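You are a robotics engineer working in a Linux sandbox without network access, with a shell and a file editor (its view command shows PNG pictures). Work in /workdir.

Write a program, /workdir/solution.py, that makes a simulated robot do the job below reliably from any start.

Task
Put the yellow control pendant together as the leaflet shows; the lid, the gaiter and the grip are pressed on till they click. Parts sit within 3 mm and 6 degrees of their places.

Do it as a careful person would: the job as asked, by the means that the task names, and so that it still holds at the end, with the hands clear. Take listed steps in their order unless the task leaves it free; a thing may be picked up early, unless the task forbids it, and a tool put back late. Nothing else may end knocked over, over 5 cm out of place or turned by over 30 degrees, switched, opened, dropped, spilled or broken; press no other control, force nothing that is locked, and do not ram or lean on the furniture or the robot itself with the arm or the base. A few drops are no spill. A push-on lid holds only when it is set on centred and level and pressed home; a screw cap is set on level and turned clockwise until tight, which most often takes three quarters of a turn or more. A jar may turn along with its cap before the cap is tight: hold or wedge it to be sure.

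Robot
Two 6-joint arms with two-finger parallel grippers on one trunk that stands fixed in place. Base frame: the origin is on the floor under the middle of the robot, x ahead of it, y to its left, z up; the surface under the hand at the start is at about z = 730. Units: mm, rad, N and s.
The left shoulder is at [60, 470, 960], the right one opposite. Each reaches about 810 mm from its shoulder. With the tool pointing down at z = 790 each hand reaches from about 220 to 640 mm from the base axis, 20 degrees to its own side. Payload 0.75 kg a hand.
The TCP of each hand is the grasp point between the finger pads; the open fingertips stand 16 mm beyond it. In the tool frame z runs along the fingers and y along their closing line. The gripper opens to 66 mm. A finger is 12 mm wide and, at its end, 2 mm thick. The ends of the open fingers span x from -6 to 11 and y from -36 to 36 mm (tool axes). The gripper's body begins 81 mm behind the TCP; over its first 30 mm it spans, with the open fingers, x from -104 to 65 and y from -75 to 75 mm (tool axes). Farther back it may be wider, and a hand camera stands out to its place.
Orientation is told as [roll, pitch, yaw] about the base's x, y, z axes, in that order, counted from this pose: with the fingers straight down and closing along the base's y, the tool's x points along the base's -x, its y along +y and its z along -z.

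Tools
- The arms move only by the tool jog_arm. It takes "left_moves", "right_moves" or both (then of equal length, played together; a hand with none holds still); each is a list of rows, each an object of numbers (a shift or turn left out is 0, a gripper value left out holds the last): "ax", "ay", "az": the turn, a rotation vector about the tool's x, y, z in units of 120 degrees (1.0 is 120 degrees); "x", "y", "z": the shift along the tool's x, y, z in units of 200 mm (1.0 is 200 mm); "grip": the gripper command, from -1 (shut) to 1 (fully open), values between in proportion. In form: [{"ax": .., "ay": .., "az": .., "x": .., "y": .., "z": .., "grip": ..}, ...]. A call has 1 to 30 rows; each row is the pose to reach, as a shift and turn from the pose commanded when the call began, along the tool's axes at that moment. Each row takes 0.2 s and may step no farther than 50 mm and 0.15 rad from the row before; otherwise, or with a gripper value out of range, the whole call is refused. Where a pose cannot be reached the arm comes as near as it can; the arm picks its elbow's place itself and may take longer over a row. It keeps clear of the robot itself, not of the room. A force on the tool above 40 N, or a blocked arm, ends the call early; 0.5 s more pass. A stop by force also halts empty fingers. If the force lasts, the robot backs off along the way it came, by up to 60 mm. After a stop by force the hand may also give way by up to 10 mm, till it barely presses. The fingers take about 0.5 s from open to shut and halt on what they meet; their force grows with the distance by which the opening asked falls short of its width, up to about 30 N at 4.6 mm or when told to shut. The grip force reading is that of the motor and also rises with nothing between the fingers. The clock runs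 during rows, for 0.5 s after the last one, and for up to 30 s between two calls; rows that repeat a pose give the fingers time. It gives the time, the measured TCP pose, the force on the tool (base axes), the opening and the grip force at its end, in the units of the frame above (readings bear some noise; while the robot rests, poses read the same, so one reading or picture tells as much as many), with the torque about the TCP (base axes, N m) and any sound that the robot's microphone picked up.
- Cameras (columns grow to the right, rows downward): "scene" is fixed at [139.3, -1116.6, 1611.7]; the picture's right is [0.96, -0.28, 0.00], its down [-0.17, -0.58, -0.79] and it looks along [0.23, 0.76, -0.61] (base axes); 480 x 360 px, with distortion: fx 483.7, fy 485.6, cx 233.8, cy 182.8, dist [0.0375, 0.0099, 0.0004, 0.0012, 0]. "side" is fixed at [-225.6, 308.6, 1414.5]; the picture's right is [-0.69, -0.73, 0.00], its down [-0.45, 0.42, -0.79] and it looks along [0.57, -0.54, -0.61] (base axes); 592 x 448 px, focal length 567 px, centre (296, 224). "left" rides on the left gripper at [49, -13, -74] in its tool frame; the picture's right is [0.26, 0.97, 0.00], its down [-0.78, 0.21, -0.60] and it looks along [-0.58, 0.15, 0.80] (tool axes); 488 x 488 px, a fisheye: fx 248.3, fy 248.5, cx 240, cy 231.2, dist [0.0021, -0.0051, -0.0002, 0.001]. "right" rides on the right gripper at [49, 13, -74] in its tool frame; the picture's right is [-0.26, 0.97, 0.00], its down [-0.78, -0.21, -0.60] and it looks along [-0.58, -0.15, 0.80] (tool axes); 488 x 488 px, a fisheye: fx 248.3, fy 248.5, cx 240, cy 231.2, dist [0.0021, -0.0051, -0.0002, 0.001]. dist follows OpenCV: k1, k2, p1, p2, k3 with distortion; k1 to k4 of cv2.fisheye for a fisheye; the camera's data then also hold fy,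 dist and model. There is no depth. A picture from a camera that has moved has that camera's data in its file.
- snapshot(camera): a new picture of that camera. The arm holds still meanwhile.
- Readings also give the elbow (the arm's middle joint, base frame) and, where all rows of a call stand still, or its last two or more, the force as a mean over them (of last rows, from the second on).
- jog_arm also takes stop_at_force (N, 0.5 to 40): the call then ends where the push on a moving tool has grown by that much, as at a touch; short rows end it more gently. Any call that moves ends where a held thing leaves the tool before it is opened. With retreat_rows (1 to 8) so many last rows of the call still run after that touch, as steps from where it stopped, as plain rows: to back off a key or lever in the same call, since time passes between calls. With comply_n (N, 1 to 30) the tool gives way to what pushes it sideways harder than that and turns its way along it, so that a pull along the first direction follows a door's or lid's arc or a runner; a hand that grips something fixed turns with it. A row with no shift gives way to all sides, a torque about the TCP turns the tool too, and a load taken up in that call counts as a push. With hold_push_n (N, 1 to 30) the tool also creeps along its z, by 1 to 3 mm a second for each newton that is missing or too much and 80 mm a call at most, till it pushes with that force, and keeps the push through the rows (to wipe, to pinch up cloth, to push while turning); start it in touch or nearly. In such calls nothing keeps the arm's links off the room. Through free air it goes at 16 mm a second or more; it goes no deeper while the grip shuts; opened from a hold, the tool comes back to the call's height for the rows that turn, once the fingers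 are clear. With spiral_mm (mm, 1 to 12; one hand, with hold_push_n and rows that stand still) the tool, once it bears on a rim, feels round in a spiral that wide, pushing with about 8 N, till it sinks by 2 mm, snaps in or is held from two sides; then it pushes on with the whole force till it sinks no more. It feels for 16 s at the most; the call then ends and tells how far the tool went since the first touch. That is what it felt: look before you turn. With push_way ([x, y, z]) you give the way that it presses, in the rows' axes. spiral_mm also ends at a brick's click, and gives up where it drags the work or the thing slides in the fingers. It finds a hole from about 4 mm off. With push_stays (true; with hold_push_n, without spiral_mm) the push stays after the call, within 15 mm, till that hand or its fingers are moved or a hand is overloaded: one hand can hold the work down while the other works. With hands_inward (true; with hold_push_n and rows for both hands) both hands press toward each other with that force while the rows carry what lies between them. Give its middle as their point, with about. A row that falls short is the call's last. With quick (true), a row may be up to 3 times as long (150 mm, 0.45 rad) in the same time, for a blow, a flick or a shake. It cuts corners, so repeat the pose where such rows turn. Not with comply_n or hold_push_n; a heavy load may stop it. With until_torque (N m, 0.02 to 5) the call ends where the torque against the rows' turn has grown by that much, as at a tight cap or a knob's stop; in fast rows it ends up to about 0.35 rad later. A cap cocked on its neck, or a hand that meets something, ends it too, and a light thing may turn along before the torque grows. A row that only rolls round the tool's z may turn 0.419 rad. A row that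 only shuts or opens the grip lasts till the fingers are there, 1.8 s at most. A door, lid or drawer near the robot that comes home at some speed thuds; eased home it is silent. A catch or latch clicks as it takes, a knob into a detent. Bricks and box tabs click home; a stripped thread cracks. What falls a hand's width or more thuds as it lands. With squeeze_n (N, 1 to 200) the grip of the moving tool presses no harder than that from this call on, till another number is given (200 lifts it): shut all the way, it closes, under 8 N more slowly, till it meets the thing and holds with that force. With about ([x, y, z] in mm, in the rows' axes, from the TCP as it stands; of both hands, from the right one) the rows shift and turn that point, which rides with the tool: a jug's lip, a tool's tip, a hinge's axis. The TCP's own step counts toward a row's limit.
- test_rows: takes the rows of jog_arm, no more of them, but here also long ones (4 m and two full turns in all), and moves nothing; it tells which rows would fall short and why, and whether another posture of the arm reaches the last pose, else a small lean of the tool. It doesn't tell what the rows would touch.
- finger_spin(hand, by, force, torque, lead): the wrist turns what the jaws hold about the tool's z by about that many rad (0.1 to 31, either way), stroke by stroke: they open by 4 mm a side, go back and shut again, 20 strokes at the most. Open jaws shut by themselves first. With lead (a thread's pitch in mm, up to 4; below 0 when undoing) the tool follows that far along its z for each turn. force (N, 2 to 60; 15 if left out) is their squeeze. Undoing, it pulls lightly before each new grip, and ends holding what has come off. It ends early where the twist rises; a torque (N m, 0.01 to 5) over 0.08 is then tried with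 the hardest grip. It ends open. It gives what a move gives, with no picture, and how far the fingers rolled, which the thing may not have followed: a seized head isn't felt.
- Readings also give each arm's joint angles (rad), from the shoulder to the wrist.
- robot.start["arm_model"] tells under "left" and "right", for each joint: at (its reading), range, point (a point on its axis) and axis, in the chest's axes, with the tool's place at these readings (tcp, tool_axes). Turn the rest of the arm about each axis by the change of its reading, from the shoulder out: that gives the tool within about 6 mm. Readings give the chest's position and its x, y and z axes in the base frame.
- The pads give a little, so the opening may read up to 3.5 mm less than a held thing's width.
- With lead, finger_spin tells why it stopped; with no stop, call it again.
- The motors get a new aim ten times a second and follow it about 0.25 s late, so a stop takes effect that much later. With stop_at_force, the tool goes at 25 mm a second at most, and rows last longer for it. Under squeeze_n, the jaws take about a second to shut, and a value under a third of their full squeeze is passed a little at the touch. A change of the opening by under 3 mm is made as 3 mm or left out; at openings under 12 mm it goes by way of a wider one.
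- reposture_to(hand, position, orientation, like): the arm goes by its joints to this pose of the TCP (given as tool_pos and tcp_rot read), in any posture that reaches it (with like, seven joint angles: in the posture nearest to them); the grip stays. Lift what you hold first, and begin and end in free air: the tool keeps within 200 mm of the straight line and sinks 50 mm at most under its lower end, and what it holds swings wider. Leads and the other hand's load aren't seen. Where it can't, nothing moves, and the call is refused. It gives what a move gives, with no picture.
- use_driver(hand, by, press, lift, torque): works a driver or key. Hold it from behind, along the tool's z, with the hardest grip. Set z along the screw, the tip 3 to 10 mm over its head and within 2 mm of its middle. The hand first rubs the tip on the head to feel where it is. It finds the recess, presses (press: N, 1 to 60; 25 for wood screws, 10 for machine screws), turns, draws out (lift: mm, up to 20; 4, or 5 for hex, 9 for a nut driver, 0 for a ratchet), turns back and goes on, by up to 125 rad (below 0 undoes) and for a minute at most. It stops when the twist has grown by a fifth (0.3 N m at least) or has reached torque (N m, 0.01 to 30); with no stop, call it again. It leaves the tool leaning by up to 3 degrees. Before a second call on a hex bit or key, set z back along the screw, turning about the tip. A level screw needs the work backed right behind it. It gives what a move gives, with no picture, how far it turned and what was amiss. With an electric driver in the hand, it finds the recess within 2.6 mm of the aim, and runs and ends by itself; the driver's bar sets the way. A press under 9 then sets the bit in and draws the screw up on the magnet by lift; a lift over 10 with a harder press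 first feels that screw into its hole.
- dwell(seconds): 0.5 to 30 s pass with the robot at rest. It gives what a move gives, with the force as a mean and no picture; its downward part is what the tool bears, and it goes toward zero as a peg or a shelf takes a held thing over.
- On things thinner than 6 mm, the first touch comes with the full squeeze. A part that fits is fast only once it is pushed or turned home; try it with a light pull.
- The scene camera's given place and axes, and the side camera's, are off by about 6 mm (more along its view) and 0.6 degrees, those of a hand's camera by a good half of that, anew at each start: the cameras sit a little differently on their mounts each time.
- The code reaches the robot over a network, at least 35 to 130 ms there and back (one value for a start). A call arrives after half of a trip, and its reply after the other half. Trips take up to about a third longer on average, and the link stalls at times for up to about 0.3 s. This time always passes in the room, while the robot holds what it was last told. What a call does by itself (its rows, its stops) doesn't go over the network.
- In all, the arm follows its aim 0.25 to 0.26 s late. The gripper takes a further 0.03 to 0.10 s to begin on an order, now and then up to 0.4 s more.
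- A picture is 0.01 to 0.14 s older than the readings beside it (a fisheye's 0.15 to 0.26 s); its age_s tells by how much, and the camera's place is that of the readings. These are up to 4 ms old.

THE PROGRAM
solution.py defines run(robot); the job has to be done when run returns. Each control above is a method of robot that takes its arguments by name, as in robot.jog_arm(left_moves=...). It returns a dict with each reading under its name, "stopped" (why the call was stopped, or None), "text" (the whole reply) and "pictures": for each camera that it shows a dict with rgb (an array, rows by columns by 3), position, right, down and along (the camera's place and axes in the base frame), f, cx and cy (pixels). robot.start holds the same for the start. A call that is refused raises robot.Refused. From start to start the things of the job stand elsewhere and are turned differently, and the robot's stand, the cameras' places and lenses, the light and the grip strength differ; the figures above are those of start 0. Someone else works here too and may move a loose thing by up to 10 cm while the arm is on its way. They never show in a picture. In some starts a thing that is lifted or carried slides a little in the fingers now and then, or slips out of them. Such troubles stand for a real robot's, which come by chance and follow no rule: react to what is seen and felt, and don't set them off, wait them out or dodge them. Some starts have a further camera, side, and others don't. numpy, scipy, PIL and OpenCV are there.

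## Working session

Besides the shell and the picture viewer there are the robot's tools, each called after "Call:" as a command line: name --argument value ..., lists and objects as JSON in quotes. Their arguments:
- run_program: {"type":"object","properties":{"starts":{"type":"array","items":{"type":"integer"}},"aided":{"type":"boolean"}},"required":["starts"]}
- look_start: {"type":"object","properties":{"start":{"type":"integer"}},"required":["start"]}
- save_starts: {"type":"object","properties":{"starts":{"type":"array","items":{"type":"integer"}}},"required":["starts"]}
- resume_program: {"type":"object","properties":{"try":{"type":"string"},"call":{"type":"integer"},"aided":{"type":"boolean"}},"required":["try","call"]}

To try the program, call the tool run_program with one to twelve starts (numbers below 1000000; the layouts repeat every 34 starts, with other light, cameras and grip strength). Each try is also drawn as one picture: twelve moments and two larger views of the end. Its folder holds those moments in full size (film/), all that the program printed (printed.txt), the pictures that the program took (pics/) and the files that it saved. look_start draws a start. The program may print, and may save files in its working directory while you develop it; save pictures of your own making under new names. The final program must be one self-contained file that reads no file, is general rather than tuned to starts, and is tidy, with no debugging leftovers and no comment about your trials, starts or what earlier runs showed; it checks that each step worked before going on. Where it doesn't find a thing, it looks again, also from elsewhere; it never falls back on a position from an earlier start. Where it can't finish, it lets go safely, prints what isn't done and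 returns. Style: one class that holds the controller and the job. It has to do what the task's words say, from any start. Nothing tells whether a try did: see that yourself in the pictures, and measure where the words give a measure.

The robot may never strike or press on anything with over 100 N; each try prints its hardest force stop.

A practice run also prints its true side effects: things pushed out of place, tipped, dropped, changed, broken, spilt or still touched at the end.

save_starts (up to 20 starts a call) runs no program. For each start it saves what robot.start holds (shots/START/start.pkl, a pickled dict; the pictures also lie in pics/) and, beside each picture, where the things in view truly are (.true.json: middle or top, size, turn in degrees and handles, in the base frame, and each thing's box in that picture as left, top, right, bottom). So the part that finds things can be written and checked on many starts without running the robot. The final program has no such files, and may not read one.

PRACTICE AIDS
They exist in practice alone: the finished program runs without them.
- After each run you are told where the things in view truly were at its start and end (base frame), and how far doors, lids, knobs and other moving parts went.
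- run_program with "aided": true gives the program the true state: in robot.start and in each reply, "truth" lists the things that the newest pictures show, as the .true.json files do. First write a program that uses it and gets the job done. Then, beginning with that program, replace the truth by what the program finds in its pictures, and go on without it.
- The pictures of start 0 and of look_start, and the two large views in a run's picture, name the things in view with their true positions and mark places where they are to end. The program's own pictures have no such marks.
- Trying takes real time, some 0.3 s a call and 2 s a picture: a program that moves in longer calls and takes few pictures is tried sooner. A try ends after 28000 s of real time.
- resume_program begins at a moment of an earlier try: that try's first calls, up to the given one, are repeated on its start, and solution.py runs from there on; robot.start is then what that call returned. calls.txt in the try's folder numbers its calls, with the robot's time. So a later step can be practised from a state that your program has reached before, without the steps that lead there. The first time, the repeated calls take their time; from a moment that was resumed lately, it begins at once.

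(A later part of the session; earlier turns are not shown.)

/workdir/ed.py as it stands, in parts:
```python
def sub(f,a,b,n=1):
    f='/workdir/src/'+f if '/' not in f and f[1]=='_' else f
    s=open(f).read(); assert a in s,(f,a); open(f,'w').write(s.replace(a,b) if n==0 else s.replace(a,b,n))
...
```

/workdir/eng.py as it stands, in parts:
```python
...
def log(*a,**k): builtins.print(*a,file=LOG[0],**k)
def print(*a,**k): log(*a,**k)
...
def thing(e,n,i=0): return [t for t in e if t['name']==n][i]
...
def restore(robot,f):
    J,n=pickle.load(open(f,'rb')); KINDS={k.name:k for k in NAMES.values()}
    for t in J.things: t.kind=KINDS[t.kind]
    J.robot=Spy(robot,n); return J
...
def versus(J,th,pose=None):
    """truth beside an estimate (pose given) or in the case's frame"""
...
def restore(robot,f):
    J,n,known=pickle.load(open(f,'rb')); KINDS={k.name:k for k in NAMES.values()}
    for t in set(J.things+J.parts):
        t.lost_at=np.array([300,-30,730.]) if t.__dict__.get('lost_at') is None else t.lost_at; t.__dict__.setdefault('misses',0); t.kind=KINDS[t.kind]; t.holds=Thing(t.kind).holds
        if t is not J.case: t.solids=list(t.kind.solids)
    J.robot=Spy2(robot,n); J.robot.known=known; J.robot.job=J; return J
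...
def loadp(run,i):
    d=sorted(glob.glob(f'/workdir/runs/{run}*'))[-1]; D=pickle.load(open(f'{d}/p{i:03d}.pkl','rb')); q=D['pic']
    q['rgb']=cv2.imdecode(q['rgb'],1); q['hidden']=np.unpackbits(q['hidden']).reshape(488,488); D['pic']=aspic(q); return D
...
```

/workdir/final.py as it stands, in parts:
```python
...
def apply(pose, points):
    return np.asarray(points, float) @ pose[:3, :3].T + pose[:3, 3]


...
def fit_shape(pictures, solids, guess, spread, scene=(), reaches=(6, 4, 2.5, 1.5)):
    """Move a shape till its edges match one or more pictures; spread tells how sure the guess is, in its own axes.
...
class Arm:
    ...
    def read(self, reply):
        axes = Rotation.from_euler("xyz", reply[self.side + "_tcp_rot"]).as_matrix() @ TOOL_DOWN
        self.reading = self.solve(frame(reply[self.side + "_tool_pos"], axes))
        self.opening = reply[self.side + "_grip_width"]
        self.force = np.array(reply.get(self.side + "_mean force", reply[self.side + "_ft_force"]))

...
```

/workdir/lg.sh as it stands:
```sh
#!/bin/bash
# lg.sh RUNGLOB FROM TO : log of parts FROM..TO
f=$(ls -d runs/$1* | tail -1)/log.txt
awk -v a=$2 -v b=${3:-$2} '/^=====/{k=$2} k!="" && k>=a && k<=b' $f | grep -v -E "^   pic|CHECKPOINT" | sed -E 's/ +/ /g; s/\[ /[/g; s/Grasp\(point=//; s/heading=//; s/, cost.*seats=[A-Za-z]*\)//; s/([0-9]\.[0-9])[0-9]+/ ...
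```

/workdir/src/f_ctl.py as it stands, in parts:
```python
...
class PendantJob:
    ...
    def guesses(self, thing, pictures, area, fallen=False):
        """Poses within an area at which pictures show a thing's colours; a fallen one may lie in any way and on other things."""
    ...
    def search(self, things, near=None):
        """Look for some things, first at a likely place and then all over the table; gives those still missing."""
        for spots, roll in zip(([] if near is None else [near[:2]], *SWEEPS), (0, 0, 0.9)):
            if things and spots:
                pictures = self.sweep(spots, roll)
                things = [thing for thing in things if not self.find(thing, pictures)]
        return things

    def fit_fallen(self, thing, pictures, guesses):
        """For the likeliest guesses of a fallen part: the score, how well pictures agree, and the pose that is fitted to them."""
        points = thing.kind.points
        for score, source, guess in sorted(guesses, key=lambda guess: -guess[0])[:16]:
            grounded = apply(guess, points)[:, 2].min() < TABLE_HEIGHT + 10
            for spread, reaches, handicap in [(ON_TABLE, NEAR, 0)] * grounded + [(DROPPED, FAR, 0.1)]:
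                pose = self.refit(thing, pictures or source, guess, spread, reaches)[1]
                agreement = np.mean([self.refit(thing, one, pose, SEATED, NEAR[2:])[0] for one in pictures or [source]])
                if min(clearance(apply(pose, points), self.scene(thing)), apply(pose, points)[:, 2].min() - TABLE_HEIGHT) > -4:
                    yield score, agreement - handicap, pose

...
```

Call:
run_program --starts '[124,125,126,127]' --aided true

```text
start 124: the program ran to its end; ended at 130 s after 61 calls; force stops 0; side effects: none; picture: runs/036_start124/film.png
truly, at the start (base frame, mm): pendant case middle [417.0, -125.0, 754.0], turned 89.0 degrees; slot grommet middle [463.0, -297.0, 739.0], turned 90.0 degrees; damper ring middle [512.0, -53.0, 736.0], turned 57.0 degrees; slot grommet middle [535.0, -239.0, 739.0], turned -163.0 degrees; damper ring middle [320.0, -414.0, 736.0], turned 44.0 degrees; joystick board middle [368.0, 46.0, 767.0], turned 174.0 degrees; rubber keypad middle [308.0, -47.0, 744.0], turned 48.0 degrees; lid gasket middle [478.0, 125.0, 744.0], turned -90.0 degrees; clamp collar middle [338.0, -349.0, 734.0], turned 45.0 degrees; pendant lid middle [239.0, 111.0, 738.0], turned -99.0 degrees; stick gaiter middle [449.0, -371.0, 747.0], turned 21.0 degrees; stick grip middle [302.0, -245.0, 743.0], turned -92.0 degrees; wooden board rest middle [440.0, 125.0, 736.0], turned -90.0 degrees; pendant leaflet middle [704.0, -120.0, 863.0], turned -104.0 degrees
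truly, at the end (base frame, mm): pendant case middle [417.0, -125.0, 754.0], turned 89.0 degrees; slot grommet middle [247.0, -34.0, 742.0], turned 177.0 degrees; damper ring middle [512.0, -53.0, 736.0], turned 57.0 degrees; slot grommet middle [535.0, -239.0, 739.0], turned -163.0 degrees; damper ring middle [320.0, -414.0, 736.0], turned 44.0 degrees; joystick board middle [368.0, 46.0, 767.0], turned 174.0 degrees; rubber keypad middle [308.0, -47.0, 744.0], turned 48.0 degrees; lid gasket middle [478.0, 125.0, 744.0], turned -90.0 degrees; clamp collar middle [338.0, -349.0, 734.0], turned 45.0 degrees; pendant lid middle [239.0, 111.0, 738.0], turned -99.0 degrees; stick gaiter middle [449.0, -371.0, 747.0], turned 21.0 degrees; stick grip middle [302.0, -245.0, 743.0], turned -92.0 degrees; wooden board rest middle [440.0, 125.0, 736.0], turned -90.0 degrees
CRASH ^^^^^^^^^^^^^^^
  File "/workdir/_all.py", line 1320, in fit_fallen
    for spread, reaches, handicap in [(ON_TABLE, NEAR, 0)] * grounded + [(DROPPED, FAR, 0.1)]:
                                     ~~~~~~~~~~~~~~~~~~~~~~^~~~~~~~~~
TypeError: can't multiply sequence by non-int of type 'numpy.bool'

 cpu 25

start 125: the program ran to its end; ended at 133 s after 61 calls; force stops 0; side effects: none; picture: runs/036_start125/film.png
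truly, at the start (base frame, mm): pendant case middle [402.0, -99.0, 754.0], turned -94.0 degrees; slot grommet middle [566.0, -208.0, 739.0], turned 140.0 degrees; damper ring middle [310.0, -248.0, 736.0], turned -128.0 degrees; slot grommet middle [532.0, -277.0, 739.0], turned 52.0 degrees; damper ring middle [306.0, -418.0, 736.0], turned 41.0 degrees; joystick board middle [453.0, 225.0, 776.0], turned 76.0 degrees; rubber keypad middle [302.0, -365.0, 744.0], turned 18.0 degrees; lid gasket middle [505.0, 142.0, 744.0], turned -95.0 degrees; clamp collar middle [376.0, -278.0, 734.0], turned -61.0 degrees; pendant lid middle [266.0, 26.0, 738.0], turned 86.0 degrees; stick gaiter middle [430.0, -427.0, 747.0], turned -115.0 degrees; stick grip middle [546.0, -26.0, 743.0], turned 12.0 degrees; wooden board rest middle [467.0, 146.0, 736.0], turned -95.0 degrees; pendant leaflet middle [706.0, -163.0, 863.0], turned -93.0 degrees
truly, at the end (base frame, mm): pendant case middle [402.0, -99.0, 754.0], turned -94.0 degrees; slot grommet middle [333.0, -109.0, 739.0], turned -76.0 degrees; damper ring middle [310.0, -248.0, 736.0], turned -128.0 degrees; slot grommet middle [532.0, -277.0, 739.0], turned 52.0 degrees; damper ring middle [306.0, -418.0, 736.0], turned 41.0 degrees; joystick board middle [453.0, 225.0, 776.0], turned 76.0 degrees; rubber keypad middle [302.0, -365.0, 744.0], turned 18.0 degrees; lid gasket middle [505.0, 142.0, 744.0], turned -95.0 degrees; clamp collar middle [376.0, -278.0, 734.0], turned -61.0 degrees; pendant lid middle [266.0, 26.0, 738.0], turned 86.0 degrees; stick gaiter middle [430.0, -427.0, 747.0], turned -115.0 degrees; stick grip middle [546.0, -26.0, 743.0], turned 12.0 degrees; wooden board rest middle [467.0,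 146.0, 736.0], turned -95.0 degrees; pendant leaflet middle [706.0, -163.0, 863.0], turned -93.0 degrees
CRASH ^^^^^^^^^^^^^^^
  File "/workdir/_all.py", line 1320, in fit_fallen
    for spread, reaches, handicap in [(ON_TABLE, NEAR, 0)] * grounded + [(DROPPED, FAR, 0.1)]:
                                     ~~~~~~~~~~~~~~~~~~~~~~^~~~~~~~~~
TypeError: can't multiply sequence by non-int of type 'numpy.bool'

 cpu 23

start 126: the program ran to its end; ended at 158 s after 78 calls; force stops 0; side effects: none; picture: runs/036_start126/film.png
truly, at the start (base frame, mm): pendant case middle [517.0, -126.0, 754.0], turned -89.0 degrees; slot grommet middle [429.0, -427.0, 739.0], turned -29.0 degrees; damper ring middle [529.0, -290.0, 736.0], turned -16.0 degrees; slot grommet middle [359.0, -19.0, 739.0], turned -163.0 degrees; damper ring middle [586.0, -358.0, 736.0], turned 166.0 degrees; joystick board middle [623.0, 36.0, 771.0], turned -102.0 degrees; rubber keypad middle [412.0, 1.0, 744.0], turned -90.0 degrees; lid gasket middle [567.0, 107.0, 744.0], turned -98.0 degrees; clamp collar middle [401.0, -148.0, 734.0], turned -124.0 degrees; pendant lid middle [365.0, 141.0, 738.0], turned -104.0 degrees; stick gaiter middle [355.0, -289.0, 747.0], turned -49.0 degrees; stick grip middle [610.0, -177.0, 743.0], turned -156.0 degrees; wooden board rest middle [530.0, 112.0, 736.0], turned -98.0 degrees
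truly, at the end (base frame, mm): pendant case middle [517.0, -126.0, 754.0], turned -89.0 degrees; slot grommet middle [316.0, -57.0, 737.0], turned -160.0 degrees; damper ring middle [529.0, -290.0, 736.0], turned -16.0 degrees; slot grommet middle [359.0, -19.0, 739.0], turned -163.0 degrees; damper ring middle [586.0, -358.0, 736.0], turned 166.0 degrees; joystick board middle [623.0, 36.0, 771.0], turned -102.0 degrees; rubber keypad middle [412.0, 1.0, 744.0], turned -90.0 degrees; lid gasket middle [567.0, 107.0, 744.0], turned -98.0 degrees; clamp collar middle [401.0, -148.0, 734.0], turned -124.0 degrees; pendant lid middle [365.0, 141.0, 738.0], turned -104.0 degrees; stick gaiter middle [355.0, -289.0, 747.0], turned -49.0 degrees; stick grip middle [610.0, -177.0, 743.0], turned -156.0 degrees; wooden board rest middle [530.0, 112.0, 736.0], turned -98.0 degrees
CRASH ^^^^^^^^^^^^^^^
  File "/workdir/_all.py", line 1320, in fit_fallen
    for spread, reaches, handicap in [(ON_TABLE, NEAR, 0)] * grounded + [(DROPPED, FAR, 0.1)]:
                                     ~~~~~~~~~~~~~~~~~~~~~~^~~~~~~~~~
TypeError: can't multiply sequence by non-int of type 'numpy.bool'

 cpu 27

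start 127: the program ran to its end; ended at 132 s after 63 calls; force stops 0; side effects: none; picture: runs/036_start127/film.png
truly, at the start (base frame, mm): pendant case middle [470.0, -110.0, 754.0], turned -90.0 degrees; slot grommet middle [294.0, -99.0, 739.0], turned 52.0 degrees; damper ring middle [565.0, -272.0, 736.0], turned -155.0 degrees; slot grommet middle [380.0, -8.0, 739.0], turned -97.0 degrees; damper ring middle [379.0, -246.0, 736.0], turned 38.0 degrees; joystick board middle [553.0, -51.0, 767.0], turned -91.0 degrees; rubber keypad middle [354.0, -142.0, 744.0], turned -77.0 degrees; lid gasket middle [528.0, 143.0, 744.0], turned -118.0 degrees; clamp collar middle [374.0, -364.0, 734.0], turned -40.0 degrees; pendant lid middle [314.0, 62.0, 738.0], turned 95.0 degrees; stick gaiter middle [475.0, -311.0, 747.0], turned 11.0 degrees; stick grip middle [307.0, -272.0, 743.0], turned 64.0 degrees; wooden board rest middle [494.0, 161.0, 736.0], turned -118.0 degrees; pendant leaflet middle [716.0, -181.0, 863.0], turned -91.0 degrees
truly, at the end (base frame, mm): pendant case middle [470.0, -110.0, 754.0], turned -90.0 degrees; slot grommet middle [479.0, -103.0, 753.0], turned 84.0 degrees; damper ring middle [565.0, -272.0, 736.0], turned -155.0 degrees; slot grommet middle [380.0, -8.0, 739.0], turned -97.0 degrees; damper ring middle [379.0, -246.0, 736.0], turned 38.0 degrees; joystick board middle [553.0, -51.0, 767.0], turned -91.0 degrees; rubber keypad middle [354.0, -142.0, 744.0], turned -77.0 degrees; lid gasket middle [528.0, 143.0, 744.0], turned -118.0 degrees; clamp collar middle [374.0, -364.0, 734.0], turned -40.0 degrees; pendant lid middle [314.0, 62.0, 738.0], turned 95.0 degrees; stick gaiter middle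 [475.0, -311.0, 747.0], turned 11.0 degrees; stick grip middle [307.0, -272.0, 743.0], turned 64.0 degrees; pendant leaflet middle [716.0, -181.0, 863.0], turned -91.0 degrees; wooden board rest middle [494.0, 161.0, 736.0], turned -118.0 degrees
CRASH ^^^^^^^^^^^^^^^
  File "/workdir/_all.py", line 1320, in fit_fallen
    for spread, reaches, handicap in [(ON_TABLE, NEAR, 0)] * grounded + [(DROPPED, FAR, 0.1)]:
                                     ~~~~~~~~~~~~~~~~~~~~~~^~~~~~~~~~
TypeError: can't multiply sequence by non-int of type 'numpy.bool'

 cpu 24
```

```bash
cd /workdir && python - <<'E'
from ed import *
sub('f_ctl.py',"grounded = apply(guess, points)[:, 2].min() < TABLE_HEIGHT + 10","grounded = int(apply(guess, points)[:, 2].min() < TABLE_HEIGHT + 10)")
E
cat > t24.py <<'E'
from eng import *
import sys
class R:
    start={}; Refused=Exception
for run in sys.argv[1:]:
    d=sorted(glob.glob(f'runs/{run}'))[-1]
    J=restore(R(),d+'/ck_ready.pkl'); n=len(glob.glob(d+'/p*.pkl')); D=loadp(run,n); J.robot.known=dict(enumerate(D['truth']))
    th=J.parts[0]; th.pose=None; t0=time.process_time()
    g=list(J.guesses(th,[D['pic']],WORK_AREA,True)); t1=time.process_time()
    f=sorted(J.fit_fallen(th,None,g),key=lambda f:-f[0]*f[1])
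    print(run,len(g),'cpu %.1f %.1f'%(t1-t0,time.process_time()-t1))
    for s,a,p in f[:4]: print('   %.2f %.2f'%(s,a),p[:3,3],J.versus(th,p))
E
python t24.py 036_start124 036_start125 036_start126 036_start127
```

```text
036_start124 27 cpu 1.2 0.8
   0.98 0.89 [253.43 -44.29 741.98] err [ 7. -2. -0.] yaw -3 tilt 90/90
   0.98 0.78 [245.61 -33.16 741.98] err [ 7. -1. -0.] yaw 80 tilt 89/90
   0.97 0.76 [263.82 -36.55 741.98] err [ 8. -1. -0.] yaw 85 tilt 90/90
   0.98 0.76 [244.25 -35.59 746.53] err [ 6. -2.  6.] yaw 87 tilt 82/90
036_start125 27 cpu 1.2 0.9
   0.94 0.91 [ 328.03 -109.73  730.03] err [-5. -1. -0.] yaw -0 tilt 0/180
   0.94 0.90 [ 335.15 -107.81  742.01] err [-6. -1.  3.] yaw 0 tilt 89/180
   0.95 0.88 [ 317.72 -112.45  742.02] err [-7. -1.  3.] yaw 2 tilt 90/180
   0.94 0.89 [ 326.52 -101.1   737.46] err [-4. -1. -2.] yaw 4 tilt 89/180
036_start126 27 cpu 1.3 0.9
   0.96 0.91 [308.86 -60.56 737.48] err [ 1. -1.  0.] yaw 6 tilt 89/90
   0.96 0.91 [326.06 -54.61 737.48] err [ 2. -0.  0.] yaw -30 tilt 90/90
   0.96 0.81 [307.51 -64.24 748.35] err [-0. -4. 12.] yaw 74 tilt 87/90
   0.96 0.81 [325.35 -55.84 742.43] err [ 1. -2.  5.] yaw 16 tilt 91/90
036_start127 27 cpu 1.5 1.0
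   0.94 0.80 [472.25 -98.96 778.29] err [-7. -5. 24.] yaw -84 tilt 98/90
   0.96 0.78 [ 475.54 -114.12  761.29] err [-3. -2.  8.] yaw -88 tilt 90/90
   0.95 0.79 [476.4  -95.93 761.14] err [-3. -2.  8.] yaw 90 tilt 89/90
   0.92 0.61 [469.74 -99.6  783.19] err [-10.  -5.  29.] yaw 21 tilt 98/90
```

Call:
run_program --starts '[124,125,126,127]' --aided true

```text
start 124: the program ran to its end; ended at 671 s after 297 calls; force stops 0; side effects: none; picture: runs/037_start124/film.png
truly, at the start (base frame, mm): pendant case middle [417.0, -125.0, 754.0], turned 89.0 degrees; slot grommet middle [463.0, -297.0, 739.0], turned 90.0 degrees; damper ring middle [512.0, -53.0, 736.0], turned 57.0 degrees; slot grommet middle [535.0, -239.0, 739.0], turned -163.0 degrees; damper ring middle [320.0, -414.0, 736.0], turned 44.0 degrees; joystick board middle [368.0, 46.0, 767.0], turned 174.0 degrees; rubber keypad middle [308.0, -47.0, 744.0], turned 48.0 degrees; lid gasket middle [478.0, 125.0, 744.0], turned -90.0 degrees; clamp collar middle [338.0, -349.0, 734.0], turned 45.0 degrees; pendant lid middle [239.0, 111.0, 738.0], turned -99.0 degrees; stick gaiter middle [449.0, -371.0, 747.0], turned 21.0 degrees; stick grip middle [302.0, -245.0, 743.0], turned -92.0 degrees; wooden board rest middle [440.0, 125.0, 736.0], turned -90.0 degrees; pendant leaflet middle [704.0, -120.0, 863.0], turned -104.0 degrees
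truly, at the end (base frame, mm): 
[424.1] the keypad was not found
[473.2] (setup) the fingers got no good hold of the gaiter
[548.2] the fallen grip is out of reach
[602.1] the fallen slot grommet is out of reach cpu 117

start 125: the program ran to its end; ended at 736 s after 330 calls; force stops 0; side effects: none; picture: runs/037_start125/film.png
truly, at the start (base frame, mm): pendant case middle [402.0, -99.0, 754.0], turned -94.0 degrees; slot grommet middle [566.0, -208.0, 739.0], turned 140.0 degrees; damper ring middle [310.0, -248.0, 736.0], turned -128.0 degrees; slot grommet middle [532.0, -277.0, 739.0], turned 52.0 degrees; damper ring middle [306.0, -418.0, 736.0], turned 41.0 degrees; joystick board middle [453.0, 225.0, 776.0], turned 76.0 degrees; rubber keypad middle [302.0, -365.0, 744.0], turned 18.0 degrees; lid gasket middle [505.0, 142.0, 744.0], turned -95.0 degrees; clamp collar middle [376.0, -278.0, 734.0], turned -61.0 degrees; pendant lid middle [266.0, 26.0, 738.0], turned 86.0 degrees; stick gaiter middle [430.0, -427.0, 747.0], turned -115.0 degrees; stick grip middle [546.0, -26.0, 743.0], turned 12.0 degrees; wooden board rest middle [467.0, 146.0, 736.0], turned -95.0 degrees; pendant leaflet middle [706.0, -163.0, 863.0], turned -93.0 degrees
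truly, at the end (base frame, mm): pendant case middle [402.0, -99.0, 754.0], turned -94.0 degrees; slot grommet middle [265.0, -97.0, 739.0], turned 106.0 degrees; damper ring middle [241.0, -123.0, 737.0], turned 9.0 degrees; slot grommet middle [330.0, 48.0, 739.0], turned 30.0 degrees; damper ring middle [325.0, 134.0, 736.0], turned -118.0 degrees; joystick board middle [453.0, 225.0, 776.0], turned 76.0 degrees; rubber keypad middle [328.0, -12.0, 744.0], turned 90.0 degrees; lid gasket middle [505.0, 142.0, 744.0], turned -95.0 degrees; clamp collar middle [376.0, -278.0, 734.0], turned -61.0 degrees; pendant lid middle [266.0, 26.0, 738.0], turned 86.0 degrees; stick gaiter middle [432.0, -426.0, 747.0], turned -102.0 degrees; stick grip middle [398.0, -24.0, 764.0], turned -49.0 degrees; wooden board rest middle [467.0, 146.0, 736.0], turned -95.0 degrees; pendant leaflet middle [706.0, -163.0, 863.0], turned -93.0 degrees
[402.4] (setup) the fingers got no good hold of the gaiter
[472.4] the fingers got no good hold of the grip
[500.7] the fingers got no good hold of the grip
[520.5] the fingers got no good hold of the grip
[540.4] the fingers got no good hold of the grip
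[566.4] the fingers got no good hold of the grip
[725.4] the fallen damper ring is out of reach cpu 89

start 126: the program ran to its end; ended at 705 s after 311 calls; force stops 0; side effects: none; picture: runs/037_start126/film.png
truly, at the start (base frame, mm): pendant case middle [517.0, -126.0, 754.0], turned -89.0 degrees; slot grommet middle [429.0, -427.0, 739.0], turned -29.0 degrees; damper ring middle [529.0, -290.0, 736.0], turned -16.0 degrees; slot grommet middle [359.0, -19.0, 739.0], turned -163.0 degrees; damper ring middle [586.0, -358.0, 736.0], turned 166.0 degrees; joystick board middle [623.0, 36.0, 771.0], turned -102.0 degrees; rubber keypad middle [412.0, 1.0, 744.0], turned -90.0 degrees; lid gasket middle [567.0, 107.0, 744.0], turned -98.0 degrees; clamp collar middle [401.0, -148.0, 734.0], turned -124.0 degrees; pendant lid middle [365.0, 141.0, 738.0], turned -104.0 degrees; stick gaiter middle [355.0, -289.0, 747.0], turned -49.0 degrees; stick grip middle [610.0, -177.0, 743.0], turned -156.0 degrees; wooden board rest middle [530.0, 112.0, 736.0], turned -98.0 degrees
truly, at the end (base frame, mm): 
[449.2] (setup) the fingers got no good hold of the gaiter
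[575.4] the slot grommet is out of reach cpu 84

start 127: the program ran to its end; ended at 773 s after 357 calls; force stops 0; side effects: none; picture: runs/037_start127/film.png
truly, at the start (base frame, mm): pendant case middle [470.0, -110.0, 754.0], turned -90.0 degrees; slot grommet middle [294.0, -99.0, 739.0], turned 52.0 degrees; damper ring middle [565.0, -272.0, 736.0], turned -155.0 degrees; slot grommet middle [380.0, -8.0, 739.0], turned -97.0 degrees; damper ring middle [379.0, -246.0, 736.0], turned 38.0 degrees; joystick board middle [553.0, -51.0, 767.0], turned -91.0 degrees; rubber keypad middle [354.0, -142.0, 744.0], turned -77.0 degrees; lid gasket middle [528.0, 143.0, 744.0], turned -118.0 degrees; clamp collar middle [374.0, -364.0, 734.0], turned -40.0 degrees; pendant lid middle [314.0, 62.0, 738.0], turned 95.0 degrees; stick gaiter middle [475.0, -311.0, 747.0], turned 11.0 degrees; stick grip middle [307.0, -272.0, 743.0], turned 64.0 degrees; wooden board rest middle [494.0, 161.0, 736.0], turned -118.0 degrees; pendant leaflet middle [716.0, -181.0, 863.0], turned -91.0 degrees
truly, at the end (base frame, mm): pendant case middle [469.0, -110.0, 754.0], turned -90.0 degrees; slot grommet middle [314.0, -68.0, 739.0], turned -60.0 degrees; damper ring middle [379.0, 40.0, 736.0], turned -67.0 degrees; slot grommet middle [380.0, -118.0, 739.0], turned -178.0 degrees; damper ring middle [290.0, -102.0, 737.0], turned 36.0 degrees; joystick board middle [553.0, -51.0, 767.0], turned -91.0 degrees; rubber keypad middle [362.0, -90.0, 744.0], turned 45.0 degrees; lid gasket middle [528.0, 143.0, 744.0], turned -118.0 degrees; clamp collar middle [374.0, -364.0, 734.0], turned -40.0 degrees; pendant lid middle [314.0, 62.0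, 738.0], turned 95.0 degrees; stick gaiter middle [303.0, -127.0, 747.0], turned -3.0 degrees; stick grip middle [-195.0, 103.0, 59.0], turned -165.0 degrees; wooden board rest middle [494.0, 161.0, 736.0], turned -118.0 degrees; pendant leaflet middle [716.0, -181.0, 863.0], turned -91.0 degrees
[513.5] (setup) the gaiter does not sit well in the fingers
[611.9] the grip was not found cpu 102
```

```bash
cd /workdir && for s in 124 125 126 127; do echo "## $s"; ./lg.sh 037_start$s 8 | grep -v travel | head -24; done
```

```text
## 124
===== 8 gaiter cpu 79
[424.1] PLAN gaiter right -0.3 (0, 0, 29.6), 0, width=14 0.0 None
[436.2] locate gaiter 0.8 0.8 [-0.2 -1.8 0.2 -0.1 0.0 96.9 ]
 WIDTH 194 right 33.9 -> 10.1 0.0 t 439.3
 WIDTH 195 right 10.1 -> 12.9 0.3 t 442.4
 WIDTH 196 right 12.9 -> 5.0 0.0 t 445.7
[446.7] touch [0.5 -0.2 0.8] [-0.3 0.1 0.3]
[447.7] touch [0.4 0.2 -0.6] [0.8 0.2 0.6]
[448.7] touch [0.2 0.1 -1.6] [1.5 1. 1.3]
[449.7] touch [0.4 0.3 -2.9] [-0.8 -0.6 2.9]
[450.7] touch [0.6 0.2 -3.3] [-0.5 -0.6 2.7]
[451.7] touch [0.8 -0.0 -4.1] [0.2 0.1 4.8]
[467.9] at grasp [-0.7 -0.2 -0.3] [0.8 0. 1.6]
[470.6] BAD GRASP 16.8
[473.2] TROUBLE (setup) the fingers got no good hold of the gaiter
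## 125
===== 8 gaiter cpu 50
[366.7] PLAN gaiter right -0.3 (0, 0, 29.6), 0, width=14 0.0 None
 MOVED rubber keypad [330.0, -10.0, 771.0] 90.0 3 -> [328.0, -12.0, 744.0] 90.0 0
[371.8] locate gaiter 0.4 0.4 [-0.3 -1.8 0.0 0.0 -0.0 51.4]
 WIDTH 162 right 37.8 -> 13.7 0.1 t 375.0
 WIDTH 163 right 13.7 -> 4.3 0.0 t 377.4
[380.9] touch [0.5 0.1 -0.5] [0.1 -0.3 0.1]
[381.9] touch [0.8 0.3 -0.8] [-0.2 -1. 0.4]
[383.0] touch [0.6 0.2 -2.5] [0.4 -0.6 2.4]
[384.0] touch [0.7 0.2 -3.4] [-0.4 0. 3.8]
 WIDTH 169 right 4.3 -> 4.7 0.0 t 385.1
[385.1] touch [0.6 0.3 -3.6] [-0.2 0. 3.7]
 WIDTH 170 right 4.7 -> 4.3 0.0 t 386.1
[386.1] touch [0.8 0.5 -4.8] [0.4 -0.7 2.7]
[395.4] at grasp [0.9 -0.5 0.9] [1. -1. 0.8]
[396.4] at grasp [0.2 -0.5 -0.8] [-0.4 -0.6 1.2]
[399.3] BAD GRASP 17.6
[402.4] TROUBLE (setup) the fingers got no good hold of the gaiter
## 126
===== 8 gaiter cpu 59
[408.7] PLAN gaiter right -0.3 (0, 0, 29.6), 0, width=14 0.0 None
[420.2] locate gaiter 0.7 0.7 [-1.5 2.5 0.1 -0.0 0.0 76.6]
 WIDTH 188 right 42.0 -> 22.0 0.0 t 422.8
 WIDTH 189 right 22.0 -> 4.2 0.0 t 425.2
[428.6] touch [1.1 0.3 -0.1] [0.3 0.1 0.5]
[429.6] touch [1.3 0.1 -0.7] [0.2 -0.3 2.1]
[430.7] touch [1.0 -0.0 -1.2] [-0.1 -0.1 2.1]
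[431.7] touch [0.9 -0.6 -3.0] [-0.9 -0.4 0.3]
[432.7] touch [1.2 -0.5 -5.0] [0.1 -1.1 6.4]
[444.0] at grasp [0.5 0.4 0.5] [0. -0.7 1.3]
[446.6] BAD GRASP 17.1
[449.2] TROUBLE (setup) the fingers got no good hold of the gaiter
## 127
===== 8 gaiter cpu 70
[481.0] PLAN gaiter right -0.3 (0, 0, 29.6), 0, width=14 0.0 None
[491.8] locate gaiter 0.9 0.9 [1.1 0.9 0.1 -0.1 0.0 91.3]
 WIDTH 221 right 41.0 -> 15.9 0.1 t 494.1
 WIDTH 222 right 15.9 -> 5.9 0.0 t 496.5
[499.9] touch [0.7 -0.0 0.5] [0.8 -0.6 0.4]
[500.9] touch [0.4 -0.1 -0.3] [0.5 -0.5 -0.2]
[501.9] touch [0.4 0.2 -1.4] [0.6 0. 0.4]
[502.9] touch [0.5 0.1 -3.4] [-0.5 -1.6 5.9]
[509.3] at grasp [0.5 0.0 1.0] [-0.1 -1. 0.7]
[510.3] at grasp [0.5 0.0 0.1] [0.7 -0.2 1.7]
[512.1] closed 13.3 16.7 [0.9 0.3 -0.2] [0.1 -0.1 2.4]
[513.5] load 0.2 False None 13.1
[513.5] TROUBLE (setup) the gaiter does not sit well in the fingers
```

```bash
cd /workdir && for d in runs/03[135]_*; do echo "## $d"; ./lg.sh $(basename $d) 8 | grep -E "PLAN|at grasp|closed|BAD|TROUBLE|SLIP| load " | head -7 | cut -c1-90; done; diff <(sed -n '/^GAITER/,/^COLLAR/p' src_ctx8/e_shapes.py) <(sed -n '/^GAITER/,/^COLLAR/p' src/e_shapes.py)
```

```text
## runs/031_start106
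## runs/031_start107
## runs/031_start108
## runs/031_start109
[931.6] PLAN gaiter right -0.1 (0, 0, 28.5), 0, width=14 10.0 None
[954.0] at grasp [0.4 0.2 0.9 ] [0.3 0.8 1.7]
[955.1] at grasp [0.3 0.2 -0.2] [0.5 -0.4 1. ]
[957.9] closed 12.7 17.5 [0.6 0.4 0.3 ] [0.0 -0.5 3.7]
[959.3] load 0.9 [-0.6 1.4 0.2 4.9 10.9 -6.5 ] 13.1
[969.0] load 0.9 [-0.0 0.0 -0.2 0.1 0.7 -0.3] 13.1
[976.9] load 0.9 [-0.0 0.0 -0.0 -4.4 0.7 -0.3] 13.1
## runs/031_start110
[691.7] PLAN gaiter right -0.2 (0, 0, 28.5), 0, width=14 0 None
[702.0] at grasp [0.3 0.6 -0.4] [0.2 0.6 0.8]
[704.5] closed 15.2 16.9 [0.3 1.1 0.0] [-0.2 -0.7 5.4]
[706.4] load 0.9 [0.0 0.6 -0.1 -2.1 0.7 0.5] 12.4
[709.2] load 0.9 [-0.0 -0.0 -0.1 -0.0 1.4 0.0] 12.4
[716.8] load 0.8 [-0.0 -0. -0.0 0.4 1.2 0.0] 12.4
[746.2] load 0.9 [0.0 0.0 0.1 0.2 -0.6 0.1] 12.2
## runs/031_start111
[713.0] PLAN gaiter right -0.2 (0, 0, 28.5), 0, width=14 0 None
[729.4] at grasp [-0.4 0.0 -0.5 ] [-0.1 0. 1.1]
[731.4] closed 12.9 12.8 [-1.1 1.9 0.2] [0.0 -0.0 3.5]
[732.8] load 0.9 [-0.0 0.7 0.5 5.7 1.3 0.2] 12.9
[736.1] load 0.9 [0.0 -0.0 0.2 -6.6 1.3 0.3] 12.9
[740.9] load 0.9 [0.0 0.0 0.1 -1.5 0.3 0.1] 12.9
[764.2] load 0.9 [-0.2 -0.2 0.0 -3.7 4.8 -0.6] 12.3
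## runs/033_start112
[782.2] PLAN gaiter right -0.2 (0, 0, 28.5), 0, width=14 0 None
[799.1] at grasp [1.1 -0.1 0.1 ] [1. -0.6 0.7]
[801.6] closed 12.3 16.1 [1.3 0.7 1.9] [-0.0 -0.5 4.8]
[803.0] load 0.8 [-0.0 1.3 0.7 31.4 0.1 -0.2] 12.3
[805.9] load 0.9 [-0.0 0.0 0.7 -11.8 0.6 0.0] 12.3
[811.6] load 0.9 [-0.0 0.0 0.6 -13.4 2.3 0.0] 12.3
[839.2] load 0.9 [0.1 0.5 0.5 4.8 -1.7 -0.4] 12.1
## runs/033_start113
[1049.3] PLAN gaiter right -0.2 (0, 0, 28.5), 0, width=14 0 None
[1061.0] at grasp [-0.3 0.7 0.0] [0.4 0.2 1.1]
[1063.4] BAD GRASP 17.2
[1067.1] TROUBLE the fingers got no good hold of the gaiter TRUE [227. -117. -51.9] yaw 6 
[1067.1] PLAN gaiter right -0.2 (0, 0, 28.5), 0, width=14 10.0 None
[1079.3] at grasp [0.1 -0.8 0.4] [0.8 -0.2 1.6]
[1081.1] BAD GRASP 16.6
## runs/033_start114
[950.9] PLAN gaiter right -0.0 (0, 0, 28.5), 0, width=14 10.0 None
[972.6] at grasp [-1.4 -0.5 -0.9] [-1.3 -1.1 0.1]
[974.4] BAD GRASP 16.7
[977.5] TROUBLE the fingers got no good hold of the gaiter TRUE [-122. 108. -51.9] yaw 3 t
[977.5] PLAN gaiter right -0.0 (0, 0, 28.5), 0, width=14 10.0 None
[996.2] at grasp [1.6 0.6 1.6] [0.1 1. 1.3]
[997.2] at grasp [0.7 0.1 -2.7 ] [-1.5 -1.6 0.6]
## runs/033_start115
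## runs/033_start116
[925.2] PLAN gaiter right -0.2 (0, 0, 28.5), 0, width=14 0 None
[939.1] at grasp [0.4 0.4 -1.5] [-0.7 -0.5 0.8]
[940.9] BAD GRASP 16.7
[944.6] TROUBLE the fingers got no good hold of the gaiter TRUE [62. 105. -51.9] yaw -2 ti
[944.6] PLAN gaiter right -0.1 (0, 0, 28.5), 0, width=14 10.0 None
[956.8] at grasp [-1.6 0.1 -1.1] [0.6 0.1 1.1]
[958.6] closed 12.6 15.7 [-1.3 0.8 -0.3] [0.4 0.2 3.6]
## runs/033_start117
[870.0] PLAN gaiter right -0.2 (0, 0, 28.5), 0, width=14 0 None
[883.2] at grasp [-0.9 -0.6 -0.6] [-0.5 0.1 0.7]
[885.0] closed 13.3 13.1 [-0.9 -0.0 0.2] [-0.8 -0.7 5. ]
[886.3] load 0.9 [-0.0 0.5 0.2 5.3 1.6 -0.0] 13.3
[891.3] load 0.9 [-0. -0.0 -0.0 -2.1 0.5 0. ] 13.3
[898.5] load 0.9 [-0.0 0.0 -0. 0.5 0.4 0. ] 13.3
[932.4] load 0.9 [-0.1 -0.0 0.1 -0.4 2.2 0.0] 12.9
## runs/035_start118
[1050.1] PLAN gaiter right -0.2 (0, 0, 29), 0, width=14 0 None
[1063.6] PLAN gaiter right -0.2 (0, 0, 29), 0, width=14 0 None
[1069.2] PLAN gaiter right -0.2 (0, 0, 29), 0, width=14 0 None
[1082.5] at grasp [-0.6 -1.2 -0.7] [-0.7 -1.2 1.4]
[1083.4] at grasp [-0.4 -1.2 -1.3] [-1.3 -0.4 1.4]
[1085.0] closed 12.6 10.9 [-0.0 -1.3 0.7] [-0.6 -0.7 6.1]
[1086.5] load 0.9 [0.2 -0.0 0.4 7.0 -1.3 -0.6] 12.6
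## runs/035_start119
## runs/035_start120
[950.7] PLAN gaiter right -0.1 (0, 0, 29), 0, width=14 10.0 None
[957.8] PLAN gaiter right -0.1 (0, 0, 29), 0, width=14 10.0 None
[972.9] at grasp [-0.1 0.2 -0.5] [-0.4 -0.9 1.7]
[973.9] at grasp [-0.1 0.0 -2.2] [-0.2 0.1 2.6]
[975.3] closed 12.2 15.2 [-1.1 -0.3 -0.9] [-3.3 -2.1 5.4]
[976.7] load 0.6 [-0.2 -0.1 0.4 -18.7 2.3 2.5] 12.2
[979.8] load 0.5 [0.7 1.5 2.6 -23.9 -3.0 -4.1] 12.2
## runs/035_start121
[974.9] PLAN gaiter right -0.2 (0, 0, 29), 0, width=14 0 None
[995.1] at grasp [-0.5 0.0 0.3] [-0.6 -0.1 3.4]
[996.0] at grasp [-0.1 0.3 -2.0] [0. 0.2 1.1]
[997.6] BAD GRASP 12.6
[1000.6] TROUBLE the fingers got no good hold of the gaiter TRUE [-308.6 205.1 -51.9] yaw 
[1000.6] PLAN gaiter right 0.0 (0, 0, 32), 0, width=14 0 None
[1019.3] at grasp [0.6 0.5 -1.4] [0.8 0.4 0.3]
## runs/035_start122
## runs/035_start123
[801.5] PLAN gaiter right -0.2 (0, 0, 29), 0, width=14 0 None
[823.6] at grasp [0.1 0.3 -1.0] [-0.5 0. 0.8]
[824.5] at grasp [0.2 0.1 -2.2] [-0.3 -0.5 1.4]
[825.9] closed 13.3 13.7 [-0.1 0.1 -0.7] [-0.8 -0.9 4.9]
[827.3] load 0.9 [0.3 0.0 0.0 -2.4 -1.1 0.0] 13.3
[830.8] load 0.9 [0.0 -0.0 0.1 -3.7 0.6 -0.0] 13.3
[838.4] load 0.9 [0.0 0.0 0.1 -0.9 0.3 -0.0] 13.3
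4,5c4,5
<     ROUND, [Grasp((0, 0, 29), 0, 14), Grasp((0, 0, 32), 0, 14, 0.3)], 15,
<     arrival=62, hover=55, entry=24, clicks=True, soft=True, sure=0.5)
---
>     ROUND, [Grasp((0, 0, 29.6), 0, 14)], 15,
>     arrival=62, hover=55, entry=24, clicks=True, sure=0.5, falls=[Fall(115.7, (0, 0, 2), 0, 44)])
```

```bash
cd /workdir && cat hv.py pv.py; grep -n "pic " runs/037_start127/log.txt | awk '{print $3,$5}' | tr '\n' ';' | cut -c1-900
```

```text
# hv.py half size run:pic... : raw crop round the fingertips, bright; with the load at its believed pose
from eng import *
import sys
half=float(sys.argv[1]); size=int(sys.argv[2]); ims=[]
for a in sys.argv[3:]:
    raw=a.endswith('r'); run,i=a.rstrip('r').split(':'); D=loadp(run,int(i)); p=D['pic']
    kind=KINDS[D['load'][0]]; T=D['tool']@D['load'][1]; P=apply(T,[0,0,kind.height/2])
    im=crop(p,P,half,size)[0] if raw else show(p,[(kind.solids,T)],P,half,size)
    if raw: im=gam(im,.7,220)
    cv2.putText(im,a[-8:],(4,16),0,.5,(255,255,0),1); ims.append(im)
dv.save('v/a.png',dv.tile(ims,min(len(ims),max(1,1400//size))))
# pv.py RUN size ids... : raw pictures (turned upright)
from eng import *
import sys
size=int(sys.argv[2]); ims=[]
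for a in sys.argv[3:]:
    run,i=a.split(':') if ':' in a else (sys.argv[1],a)
    D=loadp(run,int(i)); im=cv2.resize(gam(D['pic'].rgb)[::-1,::-1][50:,25:463],(size,size),interpolation=cv2.INTER_AREA); cv2.putText(im,a,(4,16),0,.5,(255,255,0),1); ims.append(im)
dv.save('v/a.png',dv.tile(ims,min(len(ims),max(1,1400//size))))
1 3;2 5;3 8;4 10;5 12;6 14;7 16;8 18;9 20;10 22;11 25;12 28;13 30;14 32;15 34;16 36;17 39;18 41;19 43;20 45;21 47;22 56;23 61;24 63;25 65;26 67;27 69;28 76;29 78;30 85;31 87;32 89;33 91;34 93;35 101;36 103;37 110;38 112;39 114;40 116;41 118;42 127;43 134;44 136;45 138;46 140;47 150;48 152;49 159;50 162;51 164;52 166;53 168;54 177;55 184;56 186;57 188;58 190;59 192;60 201;61 203;62 211;63 213;64 215;65 217;66 219;67 236;68 238;69 245;70 253;71 259;72 261;73 263;74 266;75 268;76 270;77 272;78 275;79 277;80 279;81 282;82 284;83 286;84 288;85 290;86 292;87 302;88 307;89 309;90 311;91 313;92 315;93 322;94 328;95 330;96 332;97 334;98 336;99 347;100 350;
```

```bash
cd /workdir && cat > t25.py <<'E'
from eng import *
import sys
for d in sorted(glob.glob('runs/03[1357]_*')):
    L=open(d+'/log.txt').read().splitlines(); on=False; pic=None; out=[]
    for l in L:
        if l.startswith('====='): on=l.split()[1]=='8'
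        if not on: continue
        if l.startswith('   pic'): pic=int(l.split()[1])
        if 'PLAN' in l: g=float(re.search(r'point=\(0, 0, ([\d.]+)',l).group(1)); dz=0
        if 'touch' in l: dz=float(re.findall(r'-?\d+\.\d*',l.split('touch')[1])[2])
        if 'at grasp' in l: z=float(re.findall(r'-?\d+\.\d*',l.split('grasp')[1])[2])
        if 'closed' in l or 'BAD GRASP' in l:
            op=float(re.findall(r'\d+\.\d*',l.split(']',1)[1])[0])
            D=loadp(d[5:],pic); p=D['pic']; T=[T for k,T in D['things'] if k=='gaiter'][0]
            T,_,_=fit_shape(p,GAITER.solids,T,ON_TABLE,reaches=FAR)
            T2,ag,inf=fit_shape(p,GAITER.solids,T,(5,5,4,.01,.01,.1),reaches=NEAR)
            off=T2[2,3]-730
            print(d[5:],'pic',pic,'believed tip %.1f'%(g+dz+z),'seen off %.1f sd %.1f ag %.2f'%(off,np.sqrt(np.linalg.inv(inf)[2,2]),ag),'-> tip %.1f'%(g+dz+z-off),'opening',op,'xy',(T2-T)[:2,3],T[:2,3].round())
E
python t25.py
```

```text
031_start109 pic 84 believed tip 28.3 seen off -0.5 sd 0.5 ag 0.96 -> tip 28.8 opening 12.7 xy [-0.02 -0.07] [ 505. -282.]
031_start110 pic 85 believed tip 28.1 seen off 2.8 sd 0.4 ag 0.96 -> tip 25.3 opening 15.2 xy [0.1  0.85] [ 318. -199.]
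031_start111 pic 76 believed tip 28.0 seen off 0.6 sd 0.4 ag 0.96 -> tip 27.4 opening 12.9 xy [0.04 0.19] [ 503. -303.]
033_start112 pic 93 believed tip 28.6 seen off 2.5 sd 0.5 ag 0.96 -> tip 26.1 opening 12.3 xy [0.15 0.85] [ 444. -284.]
033_start113 pic 120 believed tip 28.6 seen off 1.6 sd 0.5 ag 0.96 -> tip 27.0 opening 17.2 xy [0.11 0.46] [ 341. -449.]
033_start113 pic 121 believed tip 28.9 seen off 1.2 sd 0.5 ag 0.96 -> tip 27.7 opening 16.6 xy [0.09 0.21] [ 339. -448.]
033_start113 pic 122 believed tip 28.4 seen off 1.5 sd 0.4 ag 0.96 -> tip 26.9 opening 16.9 xy [0.19 0.56] [ 337. -447.]
033_start113 pic 123 believed tip 28.0 seen off 1.6 sd 0.4 ag 0.96 -> tip 26.4 opening 17.4 xy [0.19 0.63] [ 337. -447.]
033_start114 pic 111 believed tip 27.5 seen off -0.1 sd 0.4 ag 0.96 -> tip 27.6 opening 16.7 xy [0.01 0.01] [524. -80.]
033_start114 pic 112 believed tip 25.8 seen off -0.4 sd 0.5 ag 0.96 -> tip 26.2 opening 13.3 xy [-0.04 -0.04] [524. -79.]
033_start116 pic 101 believed tip 26.9 seen off 0.2 sd 0.5 ag 0.95 -> tip 26.7 opening 16.7 xy [0.03 0.02] [ 574. -258.]
033_start116 pic 102 believed tip 27.4 seen off 0.4 sd 0.4 ag 0.96 -> tip 27.0 opening 12.6 xy [-0.04  0.03] [ 574. -257.]
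033_start117 pic 101 believed tip 27.8 seen off -0.2 sd 0.5 ag 0.96 -> tip 28.1 opening 13.3 xy [-0.   -0.03] [ 467. -237.]
035_start118 pic 122 believed tip 27.6 seen off 0.3 sd 0.5 ag 0.96 -> tip 27.3 opening 12.6 xy [0.03 0.19] [ 504. -332.]
035_start120 pic 103 believed tip 26.8 seen off -0.4 sd 0.4 ag 0.96 -> tip 27.1 opening 12.2 xy [0.15 0.01] [ 623. -239.]
035_start120 pic 133 believed tip 27.3 seen off -0.1 sd 0.4 ag 0.96 -> tip 27.4 opening 12.6 xy [ 0.02 -0.02] [372. -37.]
035_start121 pic 100 believed tip 27.0 seen off 4.0 sd 0.4 ag 0.96 -> tip 23.0 opening 12.6 xy [-0.8   0.15] [ 354. -444.]
035_start121 pic 101 believed tip 30.6 seen off 2.9 sd 0.5 ag 0.96 -> tip 27.6 opening 12.6 xy [0.04 0.75] [ 355. -445.]
035_start121 pic 128 believed tip 27.6 seen off -0.1 sd 0.5 ag 0.96 -> tip 27.7 opening 12.6 xy [-0.   -0.01] [273. -36.]
035_start123 pic 89 believed tip 26.8 seen off 0.5 sd 0.4 ag 0.96 -> tip 26.3 opening 13.3 xy [0.04 0.13] [ 531. -402.]
037_start124 pic 68 believed tip 25.1 seen off 3.2 sd 0.5 ag 0.96 -> tip 21.9 opening 16.8 xy [0.13 0.7 ] [ 457. -370.]
037_start125 pic 49 believed tip 23.9 seen off 3.6 sd 0.4 ag 0.96 -> tip 20.2 opening 17.6 xy [0.2  1.52] [ 426. -425.]
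037_start126 pic 61 believed tip 25.2 seen off 3.1 sd 0.4 ag 0.97 -> tip 22.0 opening 17.1 xy [0.25 0.81] [ 360. -288.]
037_start127 pic 66 believed tip 26.3 seen off 1.8 sd 0.4 ag 0.96 -> tip 24.5 opening 13.3 xy [0.14 0.51] [ 474. -311.]
```

```bash
cd /workdir && cat > t26.py <<'E'
from eng import *
import sys
rows=[]
for d in sorted(glob.glob('runs/03[1357]_*')):
    L=open(d+'/log.txt').read().splitlines(); on=False; pic=None; out=[]
    for l in L:
        if l.startswith('====='): on=l.split()[1]=='8'
        if not on: continue
        if l.startswith('   pic'): pic=int(l.split()[1])
        if 'PLAN' in l: g=float(re.search(r'point=\(0, 0, ([\d.]+)',l).group(1)); dz=0
        if 'touch' in l: dz=float(re.findall(r'-?\d+\.\d*',l.split('touch')[1])[2])
        if 'at grasp' in l: z=float(re.findall(r'-?\d+\.\d*',l.split('grasp')[1])[2])
        if 'closed' in l or 'BAD GRASP' in l:
            op=float(re.findall(r'\d+\.\d*',l.split(']',1)[1])[0])
            D=loadp(d[5:],pic); t=thing(D['truth'],'stick gaiter'); y=D['tool'][:3,1]
            D2=loadp(d[5:],pic+1); t2=thing(D2['truth'],'stick gaiter')
            rows.append(((np.degrees(np.arctan2(y[1],y[0]))-t['yaw'])%90,op,g+dz+z,d[5:],t['yaw'],t2['yaw']))
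for r in sorted(rows): print('%.0f  op %.1f tip %.1f'%r[:3],*r[3:])
E
python t26.py
```

```text
Traceback (most recent call last):
  File "/workdir/t26.py", line 16, in <module>
    D2=loadp(d[5:],pic+1); t2=thing(D2['truth'],'stick gaiter')
  File "/workdir/eng.py", line 219, in loadp
    d=sorted(glob.glob(f'/workdir/runs/{run}*'))[-1]; D=pickle.load(open(f'{d}/p{i:03d}.pkl','rb')); q=D['pic']
                                                                    ~~~~^^^^^^^^^^^^^^^^^^^^^^^^^^
FileNotFoundError: [Errno 2] No such file or directory: '/workdir/runs/033_start113/p124.pkl'
```

```bash
cd /workdir && sed -i "s/D2=loadp(d\[5:\],pic+1);/D2=loadp(d[5:],pic+1) if os.path.exists(d+'\/p%03d.pkl'%(pic+1)) else D;/" t26.py && python t26.py
```

```text
1  op 12.7 tip 28.3 031_start109 4.0 6.0
5  op 13.3 tip 25.8 033_start114 -26.0 -26.0
18  op 12.6 tip 27.0 035_start121 170.0 164.0
21  op 17.4 tip 28.0 033_start113 -117.0 -117.0
21  op 12.6 tip 27.6 035_start118 71.0 71.0
21  op 12.6 tip 27.6 035_start121 173.0 172.0
22  op 16.9 tip 28.4 033_start113 -115.0 -117.0
23  op 16.6 tip 28.9 033_start113 -113.0 -115.0
28  op 12.6 tip 30.6 035_start121 164.0 165.0
28  op 17.2 tip 28.6 033_start113 -114.0 -113.0
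31  op 12.9 tip 28.0 031_start111 -117.0 -115.0
33  op 17.6 tip 23.9 037_start125 -115.0 -102.0
42  op 13.3 tip 27.8 033_start117 159.0 162.0
49  op 17.1 tip 25.2 037_start126 -49.0 -49.0
65  op 16.7 tip 27.5 033_start114 -27.0 -26.0
67  op 12.6 tip 27.3 035_start120 -7.0 -7.0
67  op 16.7 tip 26.9 033_start116 -17.0 -17.0
67  op 12.6 tip 27.4 033_start116 -17.0 -16.0
75  op 16.8 tip 25.1 037_start124 21.0 21.0
79  op 12.2 tip 26.8 035_start120 28.0 38.0
84  op 12.3 tip 28.6 033_start112 -168.0 -151.0
86  op 15.2 tip 28.1 031_start110 102.0 115.0
88  op 13.3 tip 26.3 037_start127 11.0 10.0
89  op 13.3 tip 26.8 035_start123 179.0 179.0
```

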